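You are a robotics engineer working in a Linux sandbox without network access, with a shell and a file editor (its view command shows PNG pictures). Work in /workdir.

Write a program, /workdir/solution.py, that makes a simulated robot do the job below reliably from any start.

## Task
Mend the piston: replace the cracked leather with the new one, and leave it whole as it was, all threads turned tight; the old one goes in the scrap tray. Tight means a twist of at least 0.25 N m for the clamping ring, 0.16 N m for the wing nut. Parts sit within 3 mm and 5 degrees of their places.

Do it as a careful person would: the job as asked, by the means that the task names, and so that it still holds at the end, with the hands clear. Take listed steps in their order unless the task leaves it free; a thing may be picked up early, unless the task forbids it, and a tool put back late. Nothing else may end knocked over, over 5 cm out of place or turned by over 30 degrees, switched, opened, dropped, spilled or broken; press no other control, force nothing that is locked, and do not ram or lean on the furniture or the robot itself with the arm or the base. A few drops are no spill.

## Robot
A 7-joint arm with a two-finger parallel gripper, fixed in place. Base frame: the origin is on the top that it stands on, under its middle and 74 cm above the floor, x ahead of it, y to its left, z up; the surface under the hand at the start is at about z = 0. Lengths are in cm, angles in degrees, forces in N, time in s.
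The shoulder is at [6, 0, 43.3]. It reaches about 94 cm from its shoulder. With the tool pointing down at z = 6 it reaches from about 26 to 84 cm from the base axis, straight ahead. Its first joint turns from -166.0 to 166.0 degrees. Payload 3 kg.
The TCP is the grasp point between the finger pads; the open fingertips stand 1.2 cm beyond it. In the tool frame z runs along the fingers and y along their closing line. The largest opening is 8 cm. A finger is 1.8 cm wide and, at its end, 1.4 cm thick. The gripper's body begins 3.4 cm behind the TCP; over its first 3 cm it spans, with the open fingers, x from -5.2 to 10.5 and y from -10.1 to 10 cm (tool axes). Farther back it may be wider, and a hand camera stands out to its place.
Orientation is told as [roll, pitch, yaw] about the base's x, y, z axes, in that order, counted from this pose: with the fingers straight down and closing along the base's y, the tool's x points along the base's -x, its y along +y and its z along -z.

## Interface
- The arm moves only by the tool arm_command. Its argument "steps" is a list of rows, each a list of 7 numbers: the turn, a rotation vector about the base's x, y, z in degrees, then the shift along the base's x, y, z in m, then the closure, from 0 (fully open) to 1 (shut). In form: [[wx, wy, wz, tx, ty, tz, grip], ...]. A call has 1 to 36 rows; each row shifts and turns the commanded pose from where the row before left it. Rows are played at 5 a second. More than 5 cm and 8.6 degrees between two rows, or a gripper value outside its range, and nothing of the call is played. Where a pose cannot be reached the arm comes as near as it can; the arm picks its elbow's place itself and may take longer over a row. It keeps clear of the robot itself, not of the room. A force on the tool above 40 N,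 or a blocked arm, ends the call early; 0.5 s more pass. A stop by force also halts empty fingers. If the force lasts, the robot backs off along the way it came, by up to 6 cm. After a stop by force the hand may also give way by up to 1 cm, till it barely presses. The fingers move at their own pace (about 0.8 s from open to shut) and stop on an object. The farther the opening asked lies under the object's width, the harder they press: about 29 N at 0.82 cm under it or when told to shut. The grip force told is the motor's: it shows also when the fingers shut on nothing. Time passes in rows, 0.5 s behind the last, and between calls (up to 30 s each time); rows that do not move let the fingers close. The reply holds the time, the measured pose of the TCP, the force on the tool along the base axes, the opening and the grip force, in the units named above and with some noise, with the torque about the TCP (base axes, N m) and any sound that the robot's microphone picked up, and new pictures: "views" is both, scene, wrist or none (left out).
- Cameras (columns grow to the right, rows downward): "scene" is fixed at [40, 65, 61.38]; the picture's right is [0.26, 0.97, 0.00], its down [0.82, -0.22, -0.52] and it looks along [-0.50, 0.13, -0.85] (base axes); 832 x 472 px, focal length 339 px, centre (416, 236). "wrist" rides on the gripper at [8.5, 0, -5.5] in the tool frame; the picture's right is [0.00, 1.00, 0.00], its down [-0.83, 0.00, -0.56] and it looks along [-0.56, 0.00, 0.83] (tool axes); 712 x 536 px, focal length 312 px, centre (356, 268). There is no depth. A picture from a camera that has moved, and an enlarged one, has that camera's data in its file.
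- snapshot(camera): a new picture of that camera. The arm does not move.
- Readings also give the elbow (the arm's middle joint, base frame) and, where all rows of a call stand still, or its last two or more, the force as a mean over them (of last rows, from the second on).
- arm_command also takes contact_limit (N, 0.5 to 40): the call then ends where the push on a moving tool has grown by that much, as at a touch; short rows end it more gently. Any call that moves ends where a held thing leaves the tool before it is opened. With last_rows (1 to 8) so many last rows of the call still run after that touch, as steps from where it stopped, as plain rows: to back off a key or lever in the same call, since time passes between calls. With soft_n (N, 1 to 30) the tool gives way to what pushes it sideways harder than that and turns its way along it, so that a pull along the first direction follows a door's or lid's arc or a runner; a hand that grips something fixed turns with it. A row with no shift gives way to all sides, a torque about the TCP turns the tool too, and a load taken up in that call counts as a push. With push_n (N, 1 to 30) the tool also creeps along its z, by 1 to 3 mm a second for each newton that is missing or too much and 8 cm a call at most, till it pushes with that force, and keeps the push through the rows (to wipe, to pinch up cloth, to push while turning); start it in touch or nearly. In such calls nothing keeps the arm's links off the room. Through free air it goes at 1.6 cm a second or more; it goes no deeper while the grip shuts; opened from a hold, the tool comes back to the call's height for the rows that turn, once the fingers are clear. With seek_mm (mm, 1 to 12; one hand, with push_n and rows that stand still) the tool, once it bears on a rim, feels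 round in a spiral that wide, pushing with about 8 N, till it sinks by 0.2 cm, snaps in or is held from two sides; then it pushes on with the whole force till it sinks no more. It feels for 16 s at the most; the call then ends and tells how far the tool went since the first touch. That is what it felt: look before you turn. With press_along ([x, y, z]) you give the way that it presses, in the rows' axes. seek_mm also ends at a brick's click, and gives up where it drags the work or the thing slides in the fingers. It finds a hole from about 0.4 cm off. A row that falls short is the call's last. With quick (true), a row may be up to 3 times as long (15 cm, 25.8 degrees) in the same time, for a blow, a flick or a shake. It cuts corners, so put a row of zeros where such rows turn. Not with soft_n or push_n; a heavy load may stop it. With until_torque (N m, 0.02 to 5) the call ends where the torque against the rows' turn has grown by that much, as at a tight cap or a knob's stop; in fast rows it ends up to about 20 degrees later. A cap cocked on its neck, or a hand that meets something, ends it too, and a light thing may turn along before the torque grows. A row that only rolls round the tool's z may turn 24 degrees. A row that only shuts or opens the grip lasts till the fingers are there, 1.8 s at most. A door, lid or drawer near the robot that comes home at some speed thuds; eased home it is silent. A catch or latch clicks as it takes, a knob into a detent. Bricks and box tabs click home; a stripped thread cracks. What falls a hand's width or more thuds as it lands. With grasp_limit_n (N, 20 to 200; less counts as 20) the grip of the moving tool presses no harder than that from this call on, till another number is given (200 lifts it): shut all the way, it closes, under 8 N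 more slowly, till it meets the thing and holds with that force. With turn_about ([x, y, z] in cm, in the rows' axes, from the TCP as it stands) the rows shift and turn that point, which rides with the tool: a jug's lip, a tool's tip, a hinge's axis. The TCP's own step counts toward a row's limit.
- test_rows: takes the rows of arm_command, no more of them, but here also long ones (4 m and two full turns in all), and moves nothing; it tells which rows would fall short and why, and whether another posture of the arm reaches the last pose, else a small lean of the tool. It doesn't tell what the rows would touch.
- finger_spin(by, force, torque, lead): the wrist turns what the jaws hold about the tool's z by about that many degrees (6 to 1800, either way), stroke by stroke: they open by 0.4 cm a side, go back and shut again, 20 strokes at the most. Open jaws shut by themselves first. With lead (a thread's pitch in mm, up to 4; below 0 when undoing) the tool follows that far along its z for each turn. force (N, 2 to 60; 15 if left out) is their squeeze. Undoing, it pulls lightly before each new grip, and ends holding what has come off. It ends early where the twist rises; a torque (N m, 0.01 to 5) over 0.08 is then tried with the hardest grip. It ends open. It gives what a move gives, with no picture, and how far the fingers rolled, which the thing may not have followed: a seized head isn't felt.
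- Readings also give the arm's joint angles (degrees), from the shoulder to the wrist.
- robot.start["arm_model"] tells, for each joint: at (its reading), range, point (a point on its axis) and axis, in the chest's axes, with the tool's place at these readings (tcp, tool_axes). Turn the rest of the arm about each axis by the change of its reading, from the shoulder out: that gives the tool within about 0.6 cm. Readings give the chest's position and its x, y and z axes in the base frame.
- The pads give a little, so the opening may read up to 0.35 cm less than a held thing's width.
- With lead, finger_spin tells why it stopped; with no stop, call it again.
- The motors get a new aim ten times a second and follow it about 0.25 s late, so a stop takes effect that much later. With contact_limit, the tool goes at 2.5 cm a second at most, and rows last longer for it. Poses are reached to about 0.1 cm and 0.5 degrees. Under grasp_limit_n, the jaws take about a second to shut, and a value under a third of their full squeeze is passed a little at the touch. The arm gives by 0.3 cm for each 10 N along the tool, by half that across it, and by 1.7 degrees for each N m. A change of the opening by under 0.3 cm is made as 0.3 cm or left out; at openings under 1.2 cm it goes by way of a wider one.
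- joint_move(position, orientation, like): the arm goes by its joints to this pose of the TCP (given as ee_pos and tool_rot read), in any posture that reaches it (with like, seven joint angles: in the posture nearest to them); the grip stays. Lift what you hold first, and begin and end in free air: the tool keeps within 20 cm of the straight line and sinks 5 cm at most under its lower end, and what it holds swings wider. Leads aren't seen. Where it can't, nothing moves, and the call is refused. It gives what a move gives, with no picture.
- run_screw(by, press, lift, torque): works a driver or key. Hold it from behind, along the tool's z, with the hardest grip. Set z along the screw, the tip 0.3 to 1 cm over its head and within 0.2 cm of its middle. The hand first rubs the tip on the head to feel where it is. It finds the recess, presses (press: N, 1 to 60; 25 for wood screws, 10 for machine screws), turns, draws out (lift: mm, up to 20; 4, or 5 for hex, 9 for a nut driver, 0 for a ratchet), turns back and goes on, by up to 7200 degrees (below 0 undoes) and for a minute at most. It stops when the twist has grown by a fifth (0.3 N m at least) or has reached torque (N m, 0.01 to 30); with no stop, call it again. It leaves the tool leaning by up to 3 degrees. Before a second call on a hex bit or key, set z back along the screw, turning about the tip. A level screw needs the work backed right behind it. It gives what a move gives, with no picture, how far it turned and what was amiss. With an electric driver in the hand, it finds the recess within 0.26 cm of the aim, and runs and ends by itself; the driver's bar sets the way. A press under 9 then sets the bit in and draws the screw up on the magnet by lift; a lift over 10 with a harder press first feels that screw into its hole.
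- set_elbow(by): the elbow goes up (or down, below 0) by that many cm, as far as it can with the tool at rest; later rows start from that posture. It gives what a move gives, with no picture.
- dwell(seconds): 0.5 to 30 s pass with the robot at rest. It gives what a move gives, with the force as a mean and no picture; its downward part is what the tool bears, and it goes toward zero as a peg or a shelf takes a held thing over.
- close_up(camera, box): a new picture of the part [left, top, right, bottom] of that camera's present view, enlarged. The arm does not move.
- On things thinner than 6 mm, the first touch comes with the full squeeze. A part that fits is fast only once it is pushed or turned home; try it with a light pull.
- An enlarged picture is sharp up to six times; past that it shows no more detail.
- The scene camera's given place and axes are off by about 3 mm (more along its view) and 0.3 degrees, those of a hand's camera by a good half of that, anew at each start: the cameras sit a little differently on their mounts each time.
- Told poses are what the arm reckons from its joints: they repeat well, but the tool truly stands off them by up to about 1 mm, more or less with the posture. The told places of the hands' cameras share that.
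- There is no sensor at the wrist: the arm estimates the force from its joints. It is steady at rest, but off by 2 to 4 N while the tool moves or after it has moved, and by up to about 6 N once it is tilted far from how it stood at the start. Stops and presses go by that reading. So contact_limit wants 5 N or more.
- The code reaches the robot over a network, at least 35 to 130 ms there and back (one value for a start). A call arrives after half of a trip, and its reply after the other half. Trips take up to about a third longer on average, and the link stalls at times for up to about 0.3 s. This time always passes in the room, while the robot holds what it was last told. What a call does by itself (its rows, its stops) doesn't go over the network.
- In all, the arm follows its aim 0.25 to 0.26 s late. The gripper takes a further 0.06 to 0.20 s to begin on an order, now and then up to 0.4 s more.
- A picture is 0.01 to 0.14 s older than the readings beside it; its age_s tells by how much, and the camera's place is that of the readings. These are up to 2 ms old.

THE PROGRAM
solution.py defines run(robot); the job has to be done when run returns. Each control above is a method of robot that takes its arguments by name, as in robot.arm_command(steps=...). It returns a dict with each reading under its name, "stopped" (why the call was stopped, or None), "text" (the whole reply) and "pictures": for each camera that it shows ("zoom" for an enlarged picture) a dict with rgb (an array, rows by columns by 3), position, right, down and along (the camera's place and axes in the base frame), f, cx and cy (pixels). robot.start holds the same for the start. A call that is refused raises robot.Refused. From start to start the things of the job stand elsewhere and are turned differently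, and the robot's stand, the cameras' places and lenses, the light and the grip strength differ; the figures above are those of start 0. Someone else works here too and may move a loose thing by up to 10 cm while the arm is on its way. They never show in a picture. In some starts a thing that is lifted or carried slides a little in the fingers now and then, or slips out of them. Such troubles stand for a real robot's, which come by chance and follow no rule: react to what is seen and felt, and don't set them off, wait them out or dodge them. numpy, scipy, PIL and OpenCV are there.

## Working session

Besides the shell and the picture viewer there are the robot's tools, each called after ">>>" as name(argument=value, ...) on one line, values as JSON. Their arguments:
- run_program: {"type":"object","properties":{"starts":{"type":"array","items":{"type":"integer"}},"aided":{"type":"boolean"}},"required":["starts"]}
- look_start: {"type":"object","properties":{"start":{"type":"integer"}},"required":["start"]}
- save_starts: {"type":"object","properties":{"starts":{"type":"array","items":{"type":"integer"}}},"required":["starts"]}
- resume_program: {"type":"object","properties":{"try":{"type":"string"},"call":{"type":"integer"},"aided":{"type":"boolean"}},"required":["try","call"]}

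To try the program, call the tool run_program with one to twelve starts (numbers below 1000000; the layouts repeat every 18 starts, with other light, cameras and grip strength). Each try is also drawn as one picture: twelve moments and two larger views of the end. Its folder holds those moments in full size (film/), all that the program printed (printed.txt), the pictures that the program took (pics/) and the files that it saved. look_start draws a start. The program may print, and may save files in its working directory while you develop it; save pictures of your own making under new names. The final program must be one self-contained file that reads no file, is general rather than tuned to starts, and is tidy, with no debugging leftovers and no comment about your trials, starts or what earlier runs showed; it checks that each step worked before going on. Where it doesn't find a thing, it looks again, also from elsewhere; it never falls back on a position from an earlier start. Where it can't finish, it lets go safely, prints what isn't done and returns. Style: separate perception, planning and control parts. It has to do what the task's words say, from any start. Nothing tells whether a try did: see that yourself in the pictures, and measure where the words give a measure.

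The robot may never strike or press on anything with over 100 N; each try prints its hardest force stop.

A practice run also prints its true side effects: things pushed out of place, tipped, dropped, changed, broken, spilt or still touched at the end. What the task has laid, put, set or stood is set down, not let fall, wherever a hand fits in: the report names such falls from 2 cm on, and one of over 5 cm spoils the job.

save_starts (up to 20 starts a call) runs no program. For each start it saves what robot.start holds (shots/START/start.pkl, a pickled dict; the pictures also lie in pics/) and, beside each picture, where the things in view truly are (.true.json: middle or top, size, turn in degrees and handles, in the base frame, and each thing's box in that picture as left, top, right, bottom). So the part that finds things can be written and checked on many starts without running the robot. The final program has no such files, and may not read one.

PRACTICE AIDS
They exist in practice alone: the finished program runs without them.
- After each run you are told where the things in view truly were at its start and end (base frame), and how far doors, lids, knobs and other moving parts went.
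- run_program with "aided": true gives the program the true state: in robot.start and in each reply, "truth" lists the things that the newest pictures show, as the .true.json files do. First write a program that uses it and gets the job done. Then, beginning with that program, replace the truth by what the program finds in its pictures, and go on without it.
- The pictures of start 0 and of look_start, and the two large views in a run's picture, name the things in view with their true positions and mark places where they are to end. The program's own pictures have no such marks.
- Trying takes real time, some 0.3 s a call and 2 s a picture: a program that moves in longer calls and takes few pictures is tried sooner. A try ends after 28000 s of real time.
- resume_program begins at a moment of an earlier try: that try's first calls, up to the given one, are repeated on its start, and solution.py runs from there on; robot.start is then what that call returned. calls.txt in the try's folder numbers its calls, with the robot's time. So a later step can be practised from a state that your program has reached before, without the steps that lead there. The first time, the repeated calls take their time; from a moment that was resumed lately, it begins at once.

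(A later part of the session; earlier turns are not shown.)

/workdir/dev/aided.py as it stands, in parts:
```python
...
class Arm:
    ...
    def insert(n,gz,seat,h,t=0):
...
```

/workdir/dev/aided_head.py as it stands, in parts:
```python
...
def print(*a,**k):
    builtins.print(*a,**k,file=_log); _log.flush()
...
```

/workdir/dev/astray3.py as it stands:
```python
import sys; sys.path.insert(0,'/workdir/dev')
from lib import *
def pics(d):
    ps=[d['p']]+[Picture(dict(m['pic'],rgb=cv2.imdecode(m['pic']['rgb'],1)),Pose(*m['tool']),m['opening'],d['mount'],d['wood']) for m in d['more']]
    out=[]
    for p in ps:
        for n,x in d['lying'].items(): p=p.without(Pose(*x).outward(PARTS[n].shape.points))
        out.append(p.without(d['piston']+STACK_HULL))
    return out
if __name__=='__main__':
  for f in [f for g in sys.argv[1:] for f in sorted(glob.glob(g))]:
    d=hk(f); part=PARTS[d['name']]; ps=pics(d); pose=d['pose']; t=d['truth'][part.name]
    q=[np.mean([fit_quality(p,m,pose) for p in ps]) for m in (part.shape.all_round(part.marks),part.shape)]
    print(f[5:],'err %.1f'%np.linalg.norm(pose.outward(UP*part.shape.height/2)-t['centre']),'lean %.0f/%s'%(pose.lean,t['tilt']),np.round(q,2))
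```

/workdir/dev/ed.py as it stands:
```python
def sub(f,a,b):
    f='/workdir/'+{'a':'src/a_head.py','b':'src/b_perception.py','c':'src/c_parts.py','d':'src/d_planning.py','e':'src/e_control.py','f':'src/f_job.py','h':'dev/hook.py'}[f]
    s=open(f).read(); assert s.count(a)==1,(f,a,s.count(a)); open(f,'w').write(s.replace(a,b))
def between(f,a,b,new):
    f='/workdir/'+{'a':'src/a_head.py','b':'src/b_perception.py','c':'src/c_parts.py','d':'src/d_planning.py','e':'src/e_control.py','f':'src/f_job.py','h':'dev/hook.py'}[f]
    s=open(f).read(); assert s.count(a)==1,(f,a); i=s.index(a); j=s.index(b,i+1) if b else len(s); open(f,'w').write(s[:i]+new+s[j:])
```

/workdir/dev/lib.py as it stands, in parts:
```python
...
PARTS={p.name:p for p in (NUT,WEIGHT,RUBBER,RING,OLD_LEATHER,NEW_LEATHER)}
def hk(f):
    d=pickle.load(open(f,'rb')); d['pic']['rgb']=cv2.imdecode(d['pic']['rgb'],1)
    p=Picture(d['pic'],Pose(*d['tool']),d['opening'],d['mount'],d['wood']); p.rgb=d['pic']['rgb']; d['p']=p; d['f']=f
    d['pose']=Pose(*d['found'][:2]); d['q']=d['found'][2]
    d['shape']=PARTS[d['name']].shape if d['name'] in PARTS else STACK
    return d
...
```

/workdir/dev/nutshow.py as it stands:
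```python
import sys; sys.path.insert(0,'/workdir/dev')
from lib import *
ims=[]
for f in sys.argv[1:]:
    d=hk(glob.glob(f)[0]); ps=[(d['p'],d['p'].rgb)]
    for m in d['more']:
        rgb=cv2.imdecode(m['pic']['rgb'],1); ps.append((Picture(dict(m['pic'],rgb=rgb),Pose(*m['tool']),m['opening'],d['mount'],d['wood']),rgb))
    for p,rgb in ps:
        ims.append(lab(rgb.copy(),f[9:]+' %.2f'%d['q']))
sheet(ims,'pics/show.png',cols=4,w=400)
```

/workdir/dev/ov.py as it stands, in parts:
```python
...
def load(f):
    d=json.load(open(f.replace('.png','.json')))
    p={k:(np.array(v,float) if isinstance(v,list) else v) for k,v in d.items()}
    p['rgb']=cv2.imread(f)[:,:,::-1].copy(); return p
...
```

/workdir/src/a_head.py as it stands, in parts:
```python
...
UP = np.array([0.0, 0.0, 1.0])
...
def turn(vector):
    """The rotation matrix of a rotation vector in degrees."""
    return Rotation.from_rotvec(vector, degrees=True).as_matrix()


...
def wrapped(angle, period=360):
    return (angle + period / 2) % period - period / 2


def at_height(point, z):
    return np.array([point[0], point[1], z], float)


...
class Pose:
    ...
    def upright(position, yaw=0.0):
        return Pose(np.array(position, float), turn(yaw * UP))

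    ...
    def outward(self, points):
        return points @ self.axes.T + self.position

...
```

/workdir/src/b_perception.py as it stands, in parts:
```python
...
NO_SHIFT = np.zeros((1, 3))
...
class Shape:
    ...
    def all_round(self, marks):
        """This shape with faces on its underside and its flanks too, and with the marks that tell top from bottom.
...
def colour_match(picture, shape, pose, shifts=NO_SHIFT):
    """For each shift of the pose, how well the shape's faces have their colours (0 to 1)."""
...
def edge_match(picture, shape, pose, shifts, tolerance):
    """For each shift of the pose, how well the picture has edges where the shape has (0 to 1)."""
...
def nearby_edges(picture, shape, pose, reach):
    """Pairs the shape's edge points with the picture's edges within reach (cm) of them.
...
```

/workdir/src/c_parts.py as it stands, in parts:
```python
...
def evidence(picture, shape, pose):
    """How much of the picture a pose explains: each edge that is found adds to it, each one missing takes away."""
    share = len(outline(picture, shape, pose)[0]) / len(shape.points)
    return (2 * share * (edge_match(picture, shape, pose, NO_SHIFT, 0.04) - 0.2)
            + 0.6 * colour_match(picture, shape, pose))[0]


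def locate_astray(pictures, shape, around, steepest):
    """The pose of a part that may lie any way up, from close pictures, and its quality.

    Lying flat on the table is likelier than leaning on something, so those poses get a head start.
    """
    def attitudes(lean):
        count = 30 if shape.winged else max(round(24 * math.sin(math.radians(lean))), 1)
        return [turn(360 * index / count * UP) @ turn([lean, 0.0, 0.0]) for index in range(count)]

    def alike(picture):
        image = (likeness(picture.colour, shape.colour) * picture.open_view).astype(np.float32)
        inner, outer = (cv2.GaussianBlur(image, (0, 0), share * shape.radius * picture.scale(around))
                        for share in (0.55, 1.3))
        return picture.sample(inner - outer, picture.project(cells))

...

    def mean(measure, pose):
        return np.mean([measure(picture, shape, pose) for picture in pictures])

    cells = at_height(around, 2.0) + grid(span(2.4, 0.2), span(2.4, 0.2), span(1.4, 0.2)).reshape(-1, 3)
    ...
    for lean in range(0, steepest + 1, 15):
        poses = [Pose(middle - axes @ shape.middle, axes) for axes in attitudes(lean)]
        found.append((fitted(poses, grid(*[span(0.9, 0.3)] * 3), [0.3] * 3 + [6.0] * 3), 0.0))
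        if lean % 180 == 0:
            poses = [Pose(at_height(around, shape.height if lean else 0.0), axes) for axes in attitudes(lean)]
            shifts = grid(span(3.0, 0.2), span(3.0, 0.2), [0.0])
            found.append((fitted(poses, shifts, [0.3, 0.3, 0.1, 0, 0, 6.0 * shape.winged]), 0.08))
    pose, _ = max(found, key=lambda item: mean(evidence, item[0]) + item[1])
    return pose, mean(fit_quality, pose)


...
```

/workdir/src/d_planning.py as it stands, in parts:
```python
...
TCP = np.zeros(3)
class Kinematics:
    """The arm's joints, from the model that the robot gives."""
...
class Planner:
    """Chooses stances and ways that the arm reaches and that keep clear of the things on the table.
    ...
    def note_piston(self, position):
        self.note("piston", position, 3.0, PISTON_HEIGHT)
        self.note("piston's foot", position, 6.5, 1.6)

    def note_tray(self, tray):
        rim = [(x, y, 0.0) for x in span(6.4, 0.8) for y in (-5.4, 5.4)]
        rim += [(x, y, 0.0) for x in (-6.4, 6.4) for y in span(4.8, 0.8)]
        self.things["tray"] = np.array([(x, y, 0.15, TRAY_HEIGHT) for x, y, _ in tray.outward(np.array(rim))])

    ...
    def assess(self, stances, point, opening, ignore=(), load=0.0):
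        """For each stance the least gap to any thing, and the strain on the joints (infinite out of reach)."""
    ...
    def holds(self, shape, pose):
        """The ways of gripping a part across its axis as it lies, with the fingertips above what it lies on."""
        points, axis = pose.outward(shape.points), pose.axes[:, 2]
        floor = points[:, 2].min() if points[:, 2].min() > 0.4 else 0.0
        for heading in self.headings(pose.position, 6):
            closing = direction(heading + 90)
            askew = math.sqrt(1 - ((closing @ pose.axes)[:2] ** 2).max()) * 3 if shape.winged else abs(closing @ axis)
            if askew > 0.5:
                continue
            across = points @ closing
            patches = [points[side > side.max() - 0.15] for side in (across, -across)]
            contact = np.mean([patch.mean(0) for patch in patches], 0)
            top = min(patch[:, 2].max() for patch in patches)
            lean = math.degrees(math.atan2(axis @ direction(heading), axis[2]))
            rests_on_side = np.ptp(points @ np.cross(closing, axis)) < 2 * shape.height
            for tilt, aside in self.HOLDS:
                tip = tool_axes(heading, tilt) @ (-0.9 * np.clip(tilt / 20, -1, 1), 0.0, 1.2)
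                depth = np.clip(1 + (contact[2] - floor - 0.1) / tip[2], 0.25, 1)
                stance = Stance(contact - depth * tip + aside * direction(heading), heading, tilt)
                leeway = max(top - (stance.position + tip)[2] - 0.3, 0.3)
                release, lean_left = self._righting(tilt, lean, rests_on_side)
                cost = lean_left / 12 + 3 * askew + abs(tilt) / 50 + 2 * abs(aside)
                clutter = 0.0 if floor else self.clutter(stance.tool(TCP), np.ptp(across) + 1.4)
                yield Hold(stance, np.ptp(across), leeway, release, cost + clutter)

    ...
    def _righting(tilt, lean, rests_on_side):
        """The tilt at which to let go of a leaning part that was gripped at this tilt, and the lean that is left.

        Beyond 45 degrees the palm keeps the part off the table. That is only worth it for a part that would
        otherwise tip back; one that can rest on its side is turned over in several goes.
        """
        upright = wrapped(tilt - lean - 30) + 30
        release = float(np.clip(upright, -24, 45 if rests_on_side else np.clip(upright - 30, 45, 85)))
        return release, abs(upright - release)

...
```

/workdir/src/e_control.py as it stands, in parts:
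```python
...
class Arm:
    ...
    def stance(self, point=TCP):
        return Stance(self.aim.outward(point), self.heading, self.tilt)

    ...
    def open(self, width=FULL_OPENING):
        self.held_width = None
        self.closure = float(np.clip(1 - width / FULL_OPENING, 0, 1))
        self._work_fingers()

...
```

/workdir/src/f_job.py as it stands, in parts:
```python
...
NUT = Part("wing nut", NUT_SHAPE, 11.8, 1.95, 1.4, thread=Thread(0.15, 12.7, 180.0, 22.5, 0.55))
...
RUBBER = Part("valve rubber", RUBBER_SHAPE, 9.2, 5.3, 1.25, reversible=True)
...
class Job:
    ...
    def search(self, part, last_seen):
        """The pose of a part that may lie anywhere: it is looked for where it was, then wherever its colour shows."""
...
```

>>> run_program(starts=[4,6,8,9,12,15], aided=true)

```text
start 4: the program ran to its end; ended at 1250 s after 662 calls; force stops 0; side effects: pist ring was dropped, not set down; pist weight was dropped, not set down; picture: runs/034_start4/film.png
truly, at the start (base frame, cm): new leather middle [60.6, 22.4, 0.9], turned 67.0 degrees; valve rubber middle [52.0, 8.0, 9.4], turned 0.0 degrees; valve weight middle [52.0, 8.0, 10.4], turned 0.0 degrees; clamping ring middle [52.0, 8.0, 7.8], turned 0.0 degrees; wing nut middle [52.0, 8.0, 13.0], turned 0.0 degrees; cracked leather middle [52.0, 8.0, 6.9], turned 0.0 degrees; pist scrap top [78.5, 9.1, 0.4], turned 95.0 degrees; parts rest middle [25.0, 5.0, 1.1], turned 0.0 degrees
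truly, at the end (base frame, cm): new leather middle [60.6, 22.4, 0.9], turned 67.0 degrees; valve rubber middle [56.3, -13.5, 0.3], turned 161.0 degrees; valve weight middle [63.9, -8.0, 0.8], turned 21.0 degrees; clamping ring middle [59.7, -18.9, 1.4], turned -119.0 degrees; wing nut middle [46.4, -8.2, 1.2], turned 151.0 degrees; cracked leather middle [52.0, 7.9, 6.9], turned -1.0 degrees
wing nut [-2.6, -9.7, 1.2] t180 -> t0 err 0.1 47 calls
wing nut [-7.5, -10.5, 1.2] t180 -> t0 err 0.1 43 calls
valve weight [-0.2, -13.8, 0.8] t0 -> t0 err 0.2 20 calls
valve weight [1.5, -5.6, 1.0] t167 -> t0 err 0.1 64 calls
valve rubber [21.2, -21.2, 2.7] t90 -> t180 err 0.1 46 calls
clamping ring [8.4, -12.9, 1.4] t180 -> t0 err 0.1 63 calls
clamping ring [24.3, -5.6, 2.5] t90 -> t0 err 0.1 49 calls

start 6: the program ran to its end; ended at 763 s after 368 calls; force stops 0; side effects: none; picture: runs/034_start6/film.png
truly, at the start (base frame, cm): new leather middle [57.4, 8.9, 0.9], turned 98.0 degrees; valve rubber middle [37.0, 23.0, 9.4], turned 0.0 degrees; valve weight middle [37.0, 23.0, 10.4], turned 0.0 degrees; clamping ring middle [37.0, 23.0, 7.8], turned 0.0 degrees; wing nut middle [37.0, 23.0, 13.0], turned 0.0 degrees; cracked leather middle [37.0, 23.0, 6.9], turned 0.0 degrees; pist scrap top [60.8, 24.2, 0.4], turned -33.0 degrees
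truly, at the end (base frame, cm): new leather middle [57.4, 8.9, 0.9], turned 98.0 degrees; valve rubber middle [37.0, 23.0, 9.4], turned 0.0 degrees; valve weight middle [37.0, 23.0, 10.4], turned 0.0 degrees; clamping ring middle [37.0, 23.0, 7.8], turned 0.0 degrees; wing nut middle [44.5, 7.5, 0.9], turned -173.0 degrees; cracked leather middle [37.0, 23.0, 6.9], turned 0.0 degrees; pist scrap top [60.8, 24.2, 0.4], turned -33.0 degrees; scrap tray middle [60.8, 24.2, 1.3], turned -33.0 degrees; parts rest middle [10.0, 20.0, 1.1], turned 0.0 degrees; pump barrel middle [67.0, 56.0, 11.0], turned 0.0 degrees; leaflet middle [5.8, 49.2, 13.3], turned 20.0 degrees
wing nut [-6.0, 6.1, 0.9] t122 -> FAILED the wing nut is not to be seen 261 calls

start 8: the program ran to its end; ended at 779 s after 367 calls; force stops 0; side effects: none; picture: runs/034_start8/film.png
truly, at the start (base frame, cm): new leather middle [62.9, 10.2, 0.9], turned 63.0 degrees; valve rubber middle [52.0, 8.0, 9.4], turned 0.0 degrees; valve weight middle [52.0, 8.0, 10.4], turned 0.0 degrees; clamping ring middle [52.0, 8.0, 7.8], turned 0.0 degrees; wing nut middle [52.0, 8.0, 13.0], turned 0.0 degrees; cracked leather middle [52.0, 8.0, 6.9], turned 0.0 degrees; pist scrap top [84.8, 13.7, 0.4], turned -48.0 degrees; parts rest middle [25.0, 5.0, 1.1], turned 0.0 degrees; leaflet middle [19.1, 28.7, 13.3], turned -6.0 degrees
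truly, at the end (base frame, cm): new leather middle [62.9, 10.2, 0.9], turned 63.0 degrees; valve rubber middle [52.0, 8.0, 9.4], turned 0.0 degrees; valve weight middle [52.0, 8.0, 10.4], turned 0.0 degrees; clamping ring middle [52.0, 8.0, 7.8], turned 0.0 degrees; wing nut middle [43.5, -6.6, 2.5], turned -29.0 degrees; cracked leather middle [52.0, 8.0, 6.9], turned 0.0 degrees; pist scrap top [84.8, 13.7, 0.4], turned -48.0 degrees; parts rest middle [25.0, 5.0, 1.1], turned 0.0 degrees
wing nut [-20.0, -13.1, 1.2] t180 -> FAILED the wing nut is not to be seen 264 calls

start 9: the program ran to its end; ended at 433 s after 240 calls; force stops 0; side effects: none; picture: runs/034_start9/film.png
truly, at the start (base frame, cm): new leather middle [44.7, 41.0, 0.9], turned -83.0 degrees; valve rubber middle [37.0, 23.0, 9.4], turned 0.0 degrees; valve weight middle [37.0, 23.0, 10.4], turned 0.0 degrees; clamping ring middle [37.0, 23.0, 7.8], turned 0.0 degrees; wing nut middle [37.0, 23.0, 13.0], turned 0.0 degrees; cracked leather middle [37.0, 23.0, 6.9], turned 0.0 degrees; pist scrap top [53.7, 22.0, 0.4], turned -156.0 degrees; scrap tray middle [53.7, 22.0, 1.3], turned -156.0 degrees
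truly, at the end (base frame, cm): new leather middle [44.7, 41.0, 0.9], turned -83.0 degrees; valve rubber middle [37.0, 23.0, 9.4], turned 0.0 degrees; valve weight middle [37.0, 23.0, 10.4], turned 0.0 degrees; clamping ring middle [37.0, 23.0, 7.8], turned 0.0 degrees; wing nut middle [44.2, 12.2, 1.1], turned 96.0 degrees; cracked leather middle [37.0, 23.0, 6.9], turned 0.0 degrees; pist scrap top [53.7, 22.0, 0.4], turned -156.0 degrees; scrap tray middle [53.7, 22.0, 1.3], turned -156.0 degrees; parts rest middle [10.0, 20.0, 1.1], turned 0.0 degrees
wing nut [7.2, -10.7, 1.2] t90 -> FAILED the hand cannot get at the wing nut 132 calls

start 12: the program ran to its end; ended at 1119 s after 536 calls; force stops 0; side effects: none; picture: runs/034_start12/film.png
truly, at the start (base frame, cm): new leather middle [68.4, 8.8, 0.9], turned -3.0 degrees; valve rubber middle [57.0, 13.0, 9.4], turned 0.0 degrees; valve weight middle [57.0, 13.0, 10.4], turned 0.0 degrees; clamping ring middle [57.0, 13.0, 7.8], turned 0.0 degrees; wing nut middle [57.0, 13.0, 13.0], turned 0.0 degrees; cracked leather middle [57.0, 13.0, 6.9], turned 0.0 degrees; pist scrap top [89.9, 12.9, 0.4], turned 16.0 degrees; parts rest middle [30.0, 10.0, 1.1], turned 0.0 degrees; leaflet middle [27.5, 37.7, 13.3], turned 17.0 degrees
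truly, at the end (base frame, cm): new leather middle [68.4, 8.8, 0.9], turned -3.0 degrees; valve rubber middle [57.0, 13.0, 9.4], turned 0.0 degrees; valve weight middle [57.0, 13.0, 10.4], turned 0.0 degrees; clamping ring middle [57.0, 13.0, 7.8], turned 0.0 degrees; wing nut middle [60.0, -4.1, 0.9], turned -64.0 degrees; cracked leather middle [57.0, 13.0, 6.9], turned 0.0 degrees; pist scrap top [89.9, 12.9, 0.4], turned 16.0 degrees; scrap tray middle [89.9, 12.9, 1.3], turned 16.0 degrees; parts rest middle [30.0, 10.0, 1.1], turned 0.0 degrees; pump barrel middle [87.0, 46.0, 11.0], turned 0.0 degrees; leaflet middle [27.5, 37.7, 13.3], turned 17.0 degrees
wing nut [-4.7, -17.0, 0.9] t122 -> FAILED the wing nut is not to be seen 426 calls

start 15: the program ran to its end; ended at 2088 s after 1068 calls; force stops 0; side effects: pist weight was dropped, not set down; pist ring was dropped, not set down; picture: runs/034_start15/film.png
truly, at the start (base frame, cm): new leather middle [75.0, 23.6, 0.9], turned 84.0 degrees; valve rubber middle [57.0, 28.0, 9.4], turned 0.0 degrees; valve weight middle [57.0, 28.0, 10.4], turned 0.0 degrees; clamping ring middle [57.0, 28.0, 7.8], turned 0.0 degrees; wing nut middle [57.0, 28.0, 13.0], turned 0.0 degrees; cracked leather middle [57.0, 28.0, 6.9], turned 0.0 degrees; pist scrap top [89.7, 16.9, 0.4], turned -5.0 degrees; leaflet middle [39.3, 52.5, 13.3], turned 16.0 degrees; parts rest middle [30.0, 25.0, 1.1], turned 0.0 degrees
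truly, at the end (base frame, cm): new leather middle [75.0, 23.6, 0.9], turned 84.0 degrees; valve rubber middle [50.1, 18.2, 0.3], turned -78.0 degrees; valve weight middle [43.6, 12.6, 0.8], turned 155.0 degrees; clamping ring middle [70.6, 9.6, 1.4], turned 135.0 degrees; wing nut middle [59.4, 10.4, 1.2], turned -37.0 degrees; cracked leather middle [57.0, 27.9, 6.9], turned -1.0 degrees; pist scrap top [89.7, 16.9, 0.4], turned -5.0 degrees; scrap tray middle [89.7, 16.9, 1.3], turned -5.0 degrees
wing nut [-14.4, -6.5, 1.9] t164 -> t0 err 0.2 47 calls
wing nut [-4.1, -28.5, 1.0] t122 -> t0 err 0.1 378 calls
valve weight [-0.2, -5.6, 1.1] t166 -> t0 err 0.2 64 calls
valve weight [-7.1, 0.8, 1.1] t167 -> t0 err 0.1 63 calls
valve rubber [-6.9, -9.9, 0.4] t180 -> t180 err 0.2 20 calls
clamping ring [-3.2, -5.6, 2.1] t164 -> t0 err 0.1 84 calls
clamping ring [1.2, -13.5, 1.5] t180 -> t0 err 0.0 82 calls
```

```bash
cd /workdir; cat > dev/sr.sh <<'E'
#!/bin/bash
# releases in set_right and sightings
grep -E -B1 "^[0-9]+ open<set_right|SEE locate_astray|DROP|RESULT|SETBACK" runs/$1/log.txt | grep -E "^[0-9]+ lower<set_right|SEE locate_astray|DROP|RESULT|SETBACK" | grep -v "err \[-\?[0-9][0-9]\|err \[[^,]*, -\?[0-9][0-9]" | sed -E "s/ t [0-9.]+ / /; s/ F \[.*\] Mz \S+ w/ w/; s/J \[[^]]*\]//; s/<recover|<set_right|<grip_as_it_lies//g; s/in row.*/STOP/; s/SEE locate_astray//; s/ [0-9.]+s$//; s/\{'name.*'centre': (\[[^]]*\]).*'tilt': ([0-9]+).*/\1 t\2/" | cut -c1-150
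E
chmod +x dev/sr.sh; dev/sr.sh 034_start4; echo; dev/sr.sh 034_start8 | head -8; echo;  dev/sr.sh 034_start12 | head -16; echo; dev/sr.sh 034_start6 | head -8; echo; dev/sr.sh 034_start9 | head -4
```

```text
DROP wing nut 6.6 [49.3, -1.8, 1.2] t180
   wing nut q 0.77 at [49.22, -1.83, 2.48] yaw 36 lean 180.0 err [-0.08, -0.03, 0.08] true tilt 180 yaw 36.0 pic 125
   wing nut q 0.80 at [46.36, -8.19, 0.03] yaw 151 lean 0.0 err [-0.14, 0.01, 0.03] true tilt 0 yaw 151.0 pic 152
RESULT wing nut [-2.6, -9.7, 1.2] t180 t0 err 0.1
DROP wing nut 6.3 [44.4, -2.6, 1.2] t180
   wing nut q 0.76 at [44.27, -2.66, 2.5] yaw 31 lean 180.0 err [-0.13, -0.06, 0.1] true tilt 180 yaw 31.0 pic 197
   wing nut q 0.80 at [46.33, -8.24, 0.03] yaw 150 lean 0.0 err [-0.07, -0.04, 0.03] true tilt 0 yaw 151.0 pic 220
RESULT wing nut [-7.5, -10.5, 1.2] t180 t0 err 0.1
DROP valve weight 3.7 [51.7, -5.9, 0.8] t0
   valve weight q 0.78 at [51.53, -5.97, 0.05] yaw 0 lean 0.0 err [-0.17, -0.07, 0.0] true tilt 0 yaw 18.0 pic 265
RESULT valve weight [-0.2, -13.8, 0.8] t0 t0 err 0.2
DROP valve weight 3.7 [53.4, 2.3, 1.0] t167
   valve weight q 0.82 at [53.31, 2.06, 1.74] yaw 26 lean 166.4 err [-0.08, -0.06, 0.01] true tilt 167 yaw 32.0 pic 310
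   valve weight q 0.84 at [60.07, 0.08, 1.54] yaw 0 lean 180.0 err [-0.13, -0.02, -0.01] true tilt 180 yaw -130.0 pic 332
   valve weight q 0.77 at [62.28, -5.94, 0.04] yaw 0 lean 0.0 err [-0.12, -0.04, -0.01] true tilt 0 yaw -6.0 pic 354
RESULT valve weight [1.5, -5.6, 1.0] t167 t0 err 0.1
DROP valve rubber 2.8 [73.1, -13.3, 2.7] t90
   valve rubber q 0.66 at [72.89, -13.59, 2.71] yaw 163 lean 90.0 err [-0.14, -0.05, 0.01] true tilt 90 yaw 163.0 pic 399
   valve rubber q 0.89 at [56.25, -13.5, 0.08] yaw 0 lean 0.0 err [-0.05, 0.0, 0.03] true tilt 180 yaw 161.0 pic 421
RESULT valve rubber [21.2, -21.2, 2.7] t90 t180 err 0.1
DROP clamping ring 3.7 [60.3, -5.0, 1.4] t180
   clamping ring q 0.87 at [60.17, -5.06, 2.81] yaw 0 lean 180.0 err [-0.13, -0.06, 0.01] true tilt 180 yaw 4.0 pic 545
   clamping ring q 0.74 at [41.71, -17.6, 2.49] yaw -121 lean 88.1 err [-0.09, 0.03, 0.03] true tilt 88 yaw -119.0 pic 567
   clamping ring q 0.76 at [42.6, -18.45, 0.04] yaw 0 lean 0.0 err [-0.1, -0.05, 0.04] true tilt 0 yaw -76.0 pic 588
RESULT clamping ring [8.4, -12.9, 1.4] t180 t0 err 0.1
DROP clamping ring 3.9 [76.2, 2.3, 2.5] t90
   clamping ring q 0.61 at [76.18, 3.64, 2.51] yaw -3 lean 89.2 err [-0.09, -0.05, 0.02] true tilt 90 yaw 173.0 pic 633
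  !!SETBACK the part slipped from the fingers [60.2, -16.5, 2.5] yaw -104.0 tilt 31
   clamping ring q 0.79 at [59.59, -18.96, 0.02] yaw 0 lean 0.0 err [-0.11, -0.06, 0.02] true tilt 0 yaw -119.0 pic 662
RESULT clamping ring [24.3, -5.6, 2.5] t90 t0 err 0.1

DROP wing nut 7.8 [32.0, -5.2, 1.2] t180
   wing nut q 0.71 at [31.96, -5.21, 2.79] yaw -161 lean 180.0 err [-0.04, -0.01, 0.39] true tilt 180 yaw 18.0 pic 123
   wing nut q 0.41 at [44.15, -6.47, 1.82] yaw -48 lean 29.8 err [0.19, -0.26, 0.36] true tilt 113 yaw -29.0 pic 145
   wing nut q 0.41 at [43.06, -6.15, 4.01] yaw -12 lean 120.8 err [-0.66, -0.55, 0.9] true tilt 113 yaw -29.0 pic 179
  !!SETBACK the wing nut is not to be seen [43.5, -6.6, 2.5] yaw -29.0 tilt 113
   wing nut q 0.42 at [44.19, -6.51, 1.98] yaw -48 lean 31.2 err [0.21, -0.31, 0.51] true tilt 113 yaw -29.0 pic 215
  !!SETBACK the wing nut is not to be seen [43.5, -6.6, 2.5] yaw -29.0 tilt 113
   wing nut q 0.42 at [44.13, -6.44, 1.71] yaw -50 lean 29.8 err [0.16, -0.21, 0.25] true tilt 113 yaw -29.0 pic 254

DROP wing nut 6.2 [52.3, -4.0, 0.9] t122
   wing nut q 0.60 at [53.14, -3.27, 1.29] yaw -49 lean 108.5 err [-0.04, 0.0, 0.01] true tilt 122 yaw -49.0 pic 130
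   wing nut q 0.51 at [60.97, -3.63, 1.51] yaw -70 lean 122.7 err [-0.08, 0.13, -0.04] true tilt 122 yaw -69.0 pic 151
   wing nut q 0.33 at [60.95, -3.64, 1.41] yaw -70 lean 122.4 err [-0.11, 0.14, -0.13] true tilt 122 yaw -69.0 pic 170
   wing nut q 0.51 at [60.98, -3.6, 1.48] yaw -68 lean 122.7 err [-0.06, 0.03, -0.07] true tilt 122 yaw -68.0 pic 206
   wing nut q 0.35 at [60.96, -3.59, 1.43] yaw -68 lean 121.3 err [-0.09, 0.04, -0.09] true tilt 122 yaw -68.0 pic 225
   wing nut q 0.51 at [60.9, -3.58, 1.48] yaw -69 lean 122.7 err [-0.04, 0.06, -0.07] true tilt 122 yaw -68.0 pic 261
   wing nut q 0.34 at [60.89, -3.58, 1.45] yaw -69 lean 121.9 err [-0.06, 0.05, -0.08] true tilt 122 yaw -68.0 pic 280
   wing nut q 0.44 at [60.83, -3.58, 1.51] yaw -65 lean 122.7 err [-0.09, 0.1, -0.04] true tilt 122 yaw -64.0 pic 315
   wing nut q 0.35 at [60.81, -3.58, 1.45] yaw -64 lean 121.4 err [-0.11, 0.08, -0.08] true tilt 122 yaw -64.0 pic 334
  !!SETBACK the wing nut is not to be seen [60.0, -4.1, 0.9] yaw -64.0 tilt 122
   wing nut q 0.34 at [60.84, -3.59, 1.48] yaw -65 lean 122.3 err [-0.08, 0.09, -0.06] true tilt 122 yaw -64.0 pic 373
  !!SETBACK the wing nut is not to be seen [60.0, -4.1, 0.9] yaw -64.0 tilt 122
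   wing nut q 0.34 at [60.84, -3.58, 1.46] yaw -65 lean 122.1 err [-0.09, 0.1, -0.07] true tilt 122 yaw -64.0 pic 409
  !!SETBACK the wing nut is not to be seen [60.0, -4.1, 0.9] yaw -64.0 tilt 122
   wing nut q 0.34 at [60.82, -3.61, 1.44] yaw -65 lean 122.2 err [-0.11, 0.08, -0.1] true tilt 122 yaw -64.0 pic 445

DROP wing nut 10.1 [31.0, 29.1, 0.9] t122
   wing nut q 0.62 at [31.98, 28.99, 1.43] yaw -100 lean 121.5 err [-0.03, 0.06, -0.09] true tilt 122 yaw -100.0 pic 128
   wing nut q 0.44 at [44.63, 6.58, 1.66] yaw 180 lean 110.5 err [0.11, 0.2, 0.34] true tilt 122 yaw -173.0 pic 150
   wing nut q 0.32 at [44.65, 6.54, 1.47] yaw -173 lean 122.8 err [0.03, 0.05, -0.08] true tilt 122 yaw -173.0 pic 169
  !!SETBACK the wing nut is not to be seen [44.5, 7.5, 0.9] yaw -173.0 tilt 122
   wing nut q 0.33 at [44.65, 6.58, 1.49] yaw -170 lean 118.3 err [0.02, 0.13, 0.03] true tilt 122 yaw -173.0 pic 207
  !!SETBACK the wing nut is not to be seen [44.5, 7.5, 0.9] yaw -173.0 tilt 122
   wing nut q 0.34 at [44.67, 6.54, 1.5] yaw -173 lean 122.3 err [0.05, 0.05, -0.04] true tilt 122 yaw -173.0 pic 242

DROP wing nut 6.6 [44.2, 12.2, 1.1] t90
   wing nut q 0.62 at [45.5, 12.34, 1.02] yaw -84 lean 90.5 err [0.11, 0.02, -0.09] true tilt 90 yaw 96.0 pic 128
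  !!SETBACK the hand cannot get at the wing nut [44.2, 12.2, 1.1] yaw 96.0 tilt 90
   wing nut q 0.62 at [45.41, 12.27, 0.93] yaw -84 lean 90.2 err [0.01, -0.05, -0.18] true tilt 90 yaw 96.0 pic 152
```

```bash
cd /workdir; for r in 031_start0 031_start1 031_start2 032_start7 034_start4 034_start15; do echo == $r; python3 - $r <<'E'
import sys,re
L=open(f'runs/{sys.argv[1]}/log.txt').read().split('\n'); part=None; last=None; out={}
for l in L:
    if l.startswith('STEP') or l.startswith('DROP'): part=' '.join(l.split()[2:4]) if l.startswith('STEP') else ' '.join(l.split()[1:3])
    m=re.search(r'held \[.*?\] z(\S+) y\S+ t(\d+)',l)
    if m: last=(m[1],m[2])
    if re.match(r'\d+ open<(set_right|release)',l): out.setdefault(part if 'drop' not in l else 'x',[]).append(f"z{last[0]}/t{last[1]}"+('*thud' if 'thud' in l else ''))
out.pop('x',0); print(out)
E
done; ls runs/034_start4 | grep -v cap_
```

```text
== 031_start0
{'valve weight': ['z5.1/t19'], 'clamping ring': ['z5.3/t71', 'z5.2/t5'], 'cracked leather': ['z5.5/t71']}
== 031_start1
{'wing nut': ['z1.3/t0'], 'valve weight': ['z0.8/t0'], 'valve rubber': ['z1.0/t5'], 'clamping ring': ['z5.3/t71', 'z5.6/t5'], 'cracked leather': ['z5.5/t71'], 'new leather': ['z5.4/t71']}
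== 031_start2
{'wing nut': ['z1.3/t0'], 'valve weight': ['z0.9/t0'], 'clamping ring': ['z5.2/t71', 'z5.1/t3'], 'cracked leather': ['z5.1/t54'], 'new leather': ['z5.3/t83']}
== 032_start7
{'wing nut': ['z4.4/t5', 'z4.9/t95', 'z4.4/t5', 'z3.1/t2', 'z4.9/t95', 'z4.6/t5', 'z3.1/t2'], 'valve weight': ['z5.3/t71', 'z5.2/t86', 'z5.3/t71']}
== 034_start4
{'wing nut': ['z4.9/t95', 'z4.9/t95'], 'valve weight': ['z4.4/t84', 'z5.5/t71'], 'valve rubber': ['z2.7/t150'], 'clamping ring': ['z2.8/t108', 'z2.7/t43']}
== 034_start15
{'wing nut': ['z5.2/t78', 'z1.6/t64', 'z1.5/t65', 'z1.5/t65', 'z2.0/t65', 'z1.7/t65', 'z2.5/t64', 'z2.0/t65', 'z2.5/t65', 'z2.0/t64', 'z2.6/t65', 'z2.8/t65', 'z2.8/t22'], 'valve weight': ['z4.7/t84', 'z5.5/t71', 'z5.0/t97', 'z3.0/t30'], 'clamping ring': ['z2.8/t127', 'z2.8/t111', 'z2.2/t21', 'z2.8/t111', 'z2.3/t21']}
calls.txt
film
film.png
log.txt
pics
printed.txt
solution.py
survey.pkl
```

```bash
cd /workdir; cat > /tmp/e.py <<'E'
import sys; sys.path.insert(0,'/workdir/dev')
from astray3 import *
R={}
for f in sorted(glob.glob('runs/03[124]*/cap_*astray*')):
    d=hk(f); part=PARTS[d['name']]; ps=pics(d); pose=d['pose']; t=d['truth'][part.name]; shape=part.shape.all_round(part.marks)
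    err=np.linalg.norm(pose.outward(UP*part.shape.height/2)-t['centre'])
    e=np.mean([edge_match(p,shape,pose,NO_SHIFT,0.04)[0] for p in ps]); c=np.mean([colour_match(p,shape,pose)[0] for p in ps])
    fo=np.mean([nearby_edges(p,shape,pose,0.05)[3] for p in ps]); ev=np.mean([evidence(p,shape,pose) for p in ps])
    k='false' if err>4 else ('t%d'%(round(t['tilt']/30)*30) if part is NUT else 'true') if err<0.45 and (abs(pose.lean-t['tilt'])<8 or part is RUBBER) else None
    if k: R.setdefault((part.name,k),[]).append((e,c,fo,ev))
for k in sorted(R):
    a=np.array(R[k]); print(k,len(a),' | '.join('%s %.2f %.2f %.2f'%(n,a[:,i].min(),np.median(a[:,i]),a[:,i].max()) for i,n in enumerate(('edge','col','found','evid'))))
E
python3 /tmp/e.py; python3 dev/nutshow.py 'runs/034_start12/cap_170*' 'runs/034_start6/cap_169*' 'runs/034_start8/cap_145*' 'runs/034_start9/cap_128*'
```

```text
('clamping ring', 'true') 22 edge 0.54 0.66 0.72 | col 0.62 0.82 1.00 | found 0.78 0.86 0.96 | evid 0.82 1.12 1.27
('cracked leather', 'false') 6 edge 0.24 0.25 0.25 | col 0.58 0.61 0.69 | found 0.56 0.60 0.66 | evid 0.39 0.41 0.47
('cracked leather', 'true') 6 edge 0.48 0.55 0.60 | col 1.00 1.00 1.00 | found 0.77 0.94 0.99 | evid 0.90 1.00 1.11
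('new leather', 'true') 6 edge 0.45 0.55 0.60 | col 1.00 1.00 1.00 | found 0.76 0.88 0.99 | evid 0.87 1.04 1.10
('valve rubber', 'false') 6 edge 0.10 0.16 0.17 | col 0.00 0.00 0.00 | found 0.12 0.17 0.18 | evid -0.14 -0.05 -0.04
('valve rubber', 'true') 9 edge 0.61 0.74 0.77 | col 0.67 1.00 1.00 | found 0.78 0.96 1.00 | evid 1.06 1.38 1.42
('valve weight', 'true') 32 edge 0.44 0.54 0.66 | col 0.94 1.00 1.00 | found 0.69 0.94 0.98 | evid 0.83 0.98 1.16
('wing nut', 'false') 136 edge 0.22 0.26 0.38 | col 0.10 0.38 0.74 | found 0.29 0.52 0.90 | evid 0.17 0.30 0.50
('wing nut', 't0') 22 edge 0.49 0.59 0.61 | col 1.00 1.00 1.00 | found 0.77 0.95 0.98 | evid 1.00 1.14 1.19
('wing nut', 't120') 46 edge 0.40 0.49 0.55 | col 0.23 0.50 0.82 | found 0.75 0.89 0.97 | evid 0.42 0.68 0.94
('wing nut', 't150') 1 edge 0.48 0.48 0.48 | col 1.00 1.00 1.00 | found 0.68 0.68 0.68 | evid 0.96 0.96 0.96
('wing nut', 't180') 30 edge 0.39 0.54 0.57 | col 1.00 1.00 1.00 | found 0.66 0.92 0.95 | evid 0.87 1.05 1.08
('wing nut', 't90') 14 edge 0.53 0.57 0.58 | col 0.63 0.67 0.76 | found 0.82 0.94 0.97 | evid 0.85 0.86 0.97
```

View /workdir/pics/show.png

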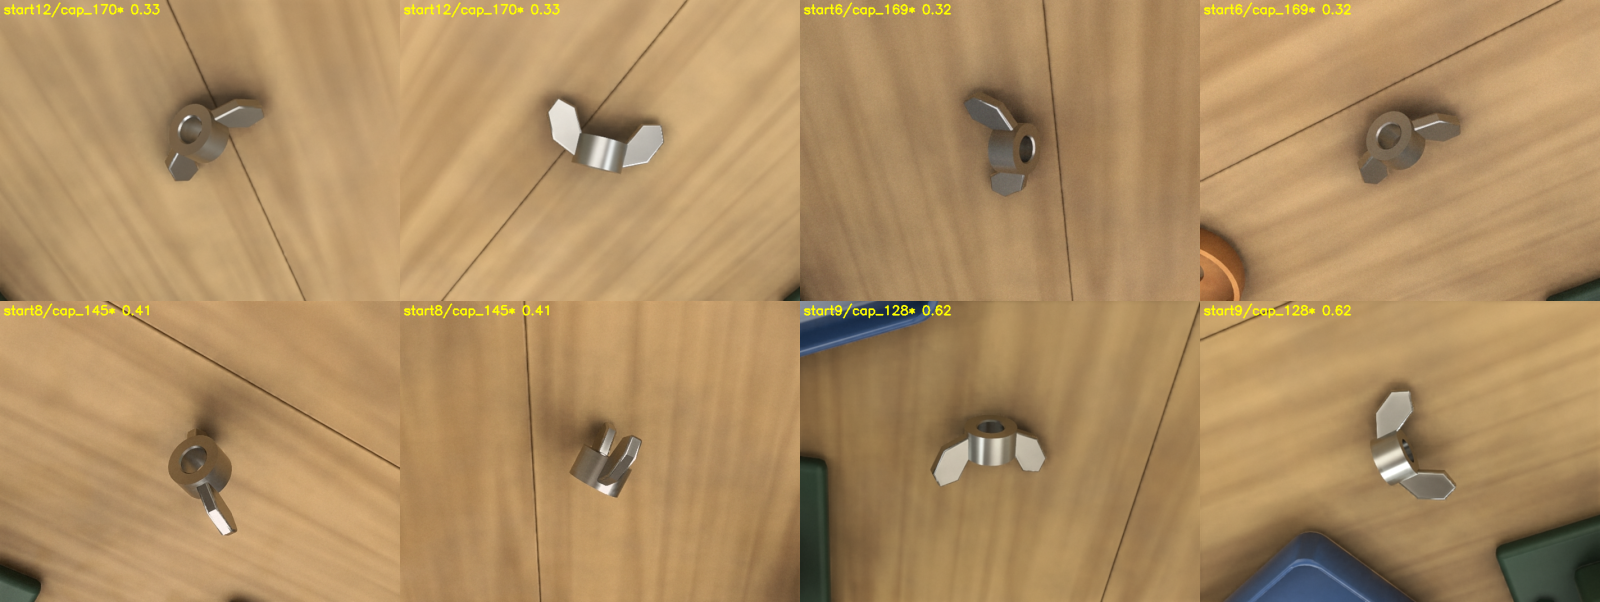

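```bash
cd /workdir; cat > /tmp/g.py <<'E'
import sys; sys.path.insert(0,'/workdir/dev')
from astray3 import *
start=pickle.load(open(sorted(glob.glob('shots/*/start.pkl'))[0],'rb'))
pl=Planner(Kinematics(start)); d=hk(glob.glob('runs/034_start9/cap_128*')[0]); pl.note_piston(d['piston'])
t=d['truth']['scrap tray']; pl.note_tray(Pose.upright(at_height(t['centre'],0),t['yaw']))
pl.clutter=lambda *a:0
hs=list(pl.holds(NUT.shape,d['pose'])); g,s=pl.assess([h.stance for h in hs],TCP,NUT.table_width,("piston's foot",))
for h,a,b in list(zip(hs,g,s))[::3]: print(round(h.stance.heading),h.stance.tilt,h.stance.position,'w %.1f rel %.0f cost %.1f gap %.1f strain %.1f'%(h.width,h.release_tilt,h.cost,a,b))
E
python3 /tmp/g.py | head -20; grep -E "^1(29|3[0-3]) " runs/034_start9/log.txt | cut -c1-120
```

```text
129 move_freely<travel<ease_elbow t 229.4 [47.46, 12.34, 38.09] [-0.1, 0.4, -172.0] F [-0.2, 0.2, 0.4] Mz -0.18 w 7.96 J
130 move_freely<travel<ease_elbow t 234.2 [37.12, 23.04, 38.06] [-0.1, 20.0, 36.5] F [-0.2, -1.2, 1.2] Mz -0.11 w 7.96 J
131 move_freely<travel<ease_elbow t 235.2 [37.06, 22.95, 38.03] [-0.1, 20.0, 36.5] F [0.1, -0.4, 2.2] Mz 0.11 w 7.96 J [
132 unwind<ease_elbow<recover t 240.1 [37.06, 22.97, 38.02] [-0.2, 19.9, 36.3] F [1.9, -0.8, 1.3] Mz -0.32 w 7.96 J [35,
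133 open<free_hand<_attempt t 240.9 [37.06, 22.97, 38.03] [-0.2, 19.9, 36.3] F [1.9, -0.7, 1.2] Mz -0.32 w 7.96 J [35, -Traceback (most recent call last):
  File "/tmp/g.py", line 7, in <module>
    hs=list(pl.holds(NUT.shape,d['pose'])); g,s=pl.assess([h.stance for h in hs],TCP,NUT.table_width,("piston's foot",))
                                                ~~~~~~~~~^^^^^^^^^^^^^^^^^^^^^^^^^^^^^^^^^^^^^^^^^^^^^^^^^^^^^^^^^^^^^^^
  File "/workdir/src/d_planning.py", line 164, in assess
    angles, joints, missed = self.kinematics.inverse(positions, axes, [stance.heading for stance in stances])
                             ~~~~~~~~~~~~~~~~~~~~~~~^^^^^^^^^^^^^^^^^^^^^^^^^^^^^^^^^^^^^^^^^^^^^^^^^^^^^^^^^
  File "/workdir/src/d_planning.py", line 77, in inverse
    points, axes, tcp, tool = self.forward(angles)
                              ~~~~~~~~~~~~^^^^^^^^
  File "/workdir/src/d_planning.py", line 64, in forward
    for point, axis, change in zip(self.points, self.axes, (angles - self.rest).T):
                                                            ~~~~~~~^~~~~~~~~~~
ValueError: operands could not be broadcast together with shapes (0,) (7,) 
```

```bash
cd /workdir; python3 - <<'E'
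import sys; sys.path.insert(0,'/workdir/dev')
from ed import *
sub('d','''            askew = math.sqrt(1 - ((closing @ pose.axes)[:2] ** 2).max()) * 3 if shape.winged else abs(closing @ axis)
''','''            askew = abs(closing @ axis) + 1.2 * shape.winged * np.abs(closing @ pose.axes)[:2].min()
''')
between('d','''        Beyond 45 degrees the palm''','''        return release, abs''','''        Beyond 45 degrees the palm keeps the part off the table, so it is left to tip upright by itself,
        and one that can rest on its side is turned over in two goes.
        """
        upright = wrapped(tilt - lean - 30) + 30
        release = float(np.clip(upright, -24, np.clip(upright - 35, 45, 62 if rests_on_side else 85)))
''')
between('c','''    def attitudes(lean):''','''    def alike(picture):''','''    def attitudes(lean):
        count = 30 if shape.winged else max(round(24 * math.sin(math.radians(lean))), 1)
        pivots = np.eye(3)[:2 if shape.winged and lean % 180 else 1]
        return [turn(360 * index / count * UP) @ turn(lean * pivot) for index in range(count) for pivot in pivots]

''')
sub('c','''    def mean(measure, pose):
        return np.mean([measure(picture, shape, pose) for picture in pictures])
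''','''    def mean(measure, pose, *options):
        return np.mean([measure(picture, shape, pose, *options) for picture in pictures])
''')
sub('c','''    return pose, mean(fit_quality, pose)
''','''    return pose, mean(edge_match, pose, NO_SHIFT, 0.04) + 0.2 * mean(colour_match, pose)
''')
sub('c','''    Lying flat on the table is likelier than leaning on something, so those poses get a head start.
''','''    Lying flat on the table is likelier than leaning on something, so those poses get a head start.
    Metal that lies askew mirrors the table, so its colour counts for little in the quality.
''')
E
python3 /tmp/g.py | head; OMP_NUM_THREADS=1 timeout 575 python3 dev/astray4.py 'runs/034_start[489]/cap_[1-6]*astray*' 'runs/034_start6/cap_[12]*astray*' 'runs/034_start12/cap_[12]*astray*' 'runs/031_start3/cap_[56]*astray*'
```

```text
-2 -24 [43.152 12.175  1.562] w 4.7 rel 45 cost 5.2 gap -0.8 strain inf
-2 0 [43.724 12.159  1.303] w 4.7 rel 56 cost 4.4 gap 2.1 strain 0.0
-2 40 [44.456 12.137  1.598] w 4.7 rel 62 cost 9.4 gap -0.4 strain 0.0
4 -12 [43.786 12.165  1.386] w 4.8 rel 45 cost 4.2 gap 0.4 strain 1.7
4 40 [43.735 12.161  1.598] w 4.8 rel 62 cost 7.7 gap -0.6 strain 0.0
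10 -24 [43.829 12.18   1.562] w 4.8 rel 45 cost 3.6 gap -0.7 strain inf
10 20 [43.544 12.128  1.535] w 4.8 rel 62 cost 5.8 gap 1.6 strain 0.0
178 -24 [44.295 12.142  1.562] w 4.7 rel -24 cost 10.9 gap 1.4 strain 0.0
178 0 [43.724 12.159  1.303] w 4.7 rel -24 cost 7.0 gap 2.1 strain 0.0
178 40 [42.991 12.18   1.598] w 4.7 rel -24 cost 5.9 gap -1.6 strain 5.8
BAD 034_8_145_nut.pkl off 0.4 err 0.3 lean 129/113 q 0.46 (0.41)
BAD 034_8_179_nut.pkl off 0.7 err 1.3 lean 118/113 q 0.42 (0.41)
BAD 034_8_215_nut.pkl off 0.7 err 1.1 lean 119/113 q 0.43 (0.42)
BAD 034_8_254_nut.pkl off 0.7 err 0.8 lean 122/113 q 0.43 (0.42)
BAD 034_8_293_nut.pkl off 1.1 err 0.2 lean 130/113 q 0.44 (0.38)
BAD 034_8_330_nut.pkl off 0.7 err 0.6 lean 90/113 q 0.40 (0.42)
BAD 034_8_366_nut.pkl off 0.7 err 0.8 lean 121/113 q 0.42 (0.37)
BAD 034_6_150_nut.pkl off 1.0 err 1.3 lean 56/122 q 0.36 (0.44)
BAD 034_6_169_nut.pkl off 0.1 err 0.3 lean 60/122 q 0.39 (0.32)
BAD 034_6_207_nut.pkl off 0.1 err 0.3 lean 46/122 q 0.36 (0.33)
BAD 034_12_130_nut.pkl off 0.2 err 0.0 lean 109/122 q 0.56 (0.60)
wing nut 20 ok [0.51 0.54 0.57 0.57 0.57 0.59] 26 false [0.48 0.47 0.45 0.45 0.45 0.45 0.44 0.44]
valve weight 4 ok [0.76 0.77 0.83 0.84] 0 false []
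valve rubber 2 ok [0.82 0.97] 0 false []
clamping ring 5 ok [0.65 0.82 0.84 0.88 0.89] 0 false []
cracked leather 0 ok [] 6 false [0.41 0.4  0.37 0.36 0.36 0.35]
new leather 1 ok [0.77] 0 false []
```

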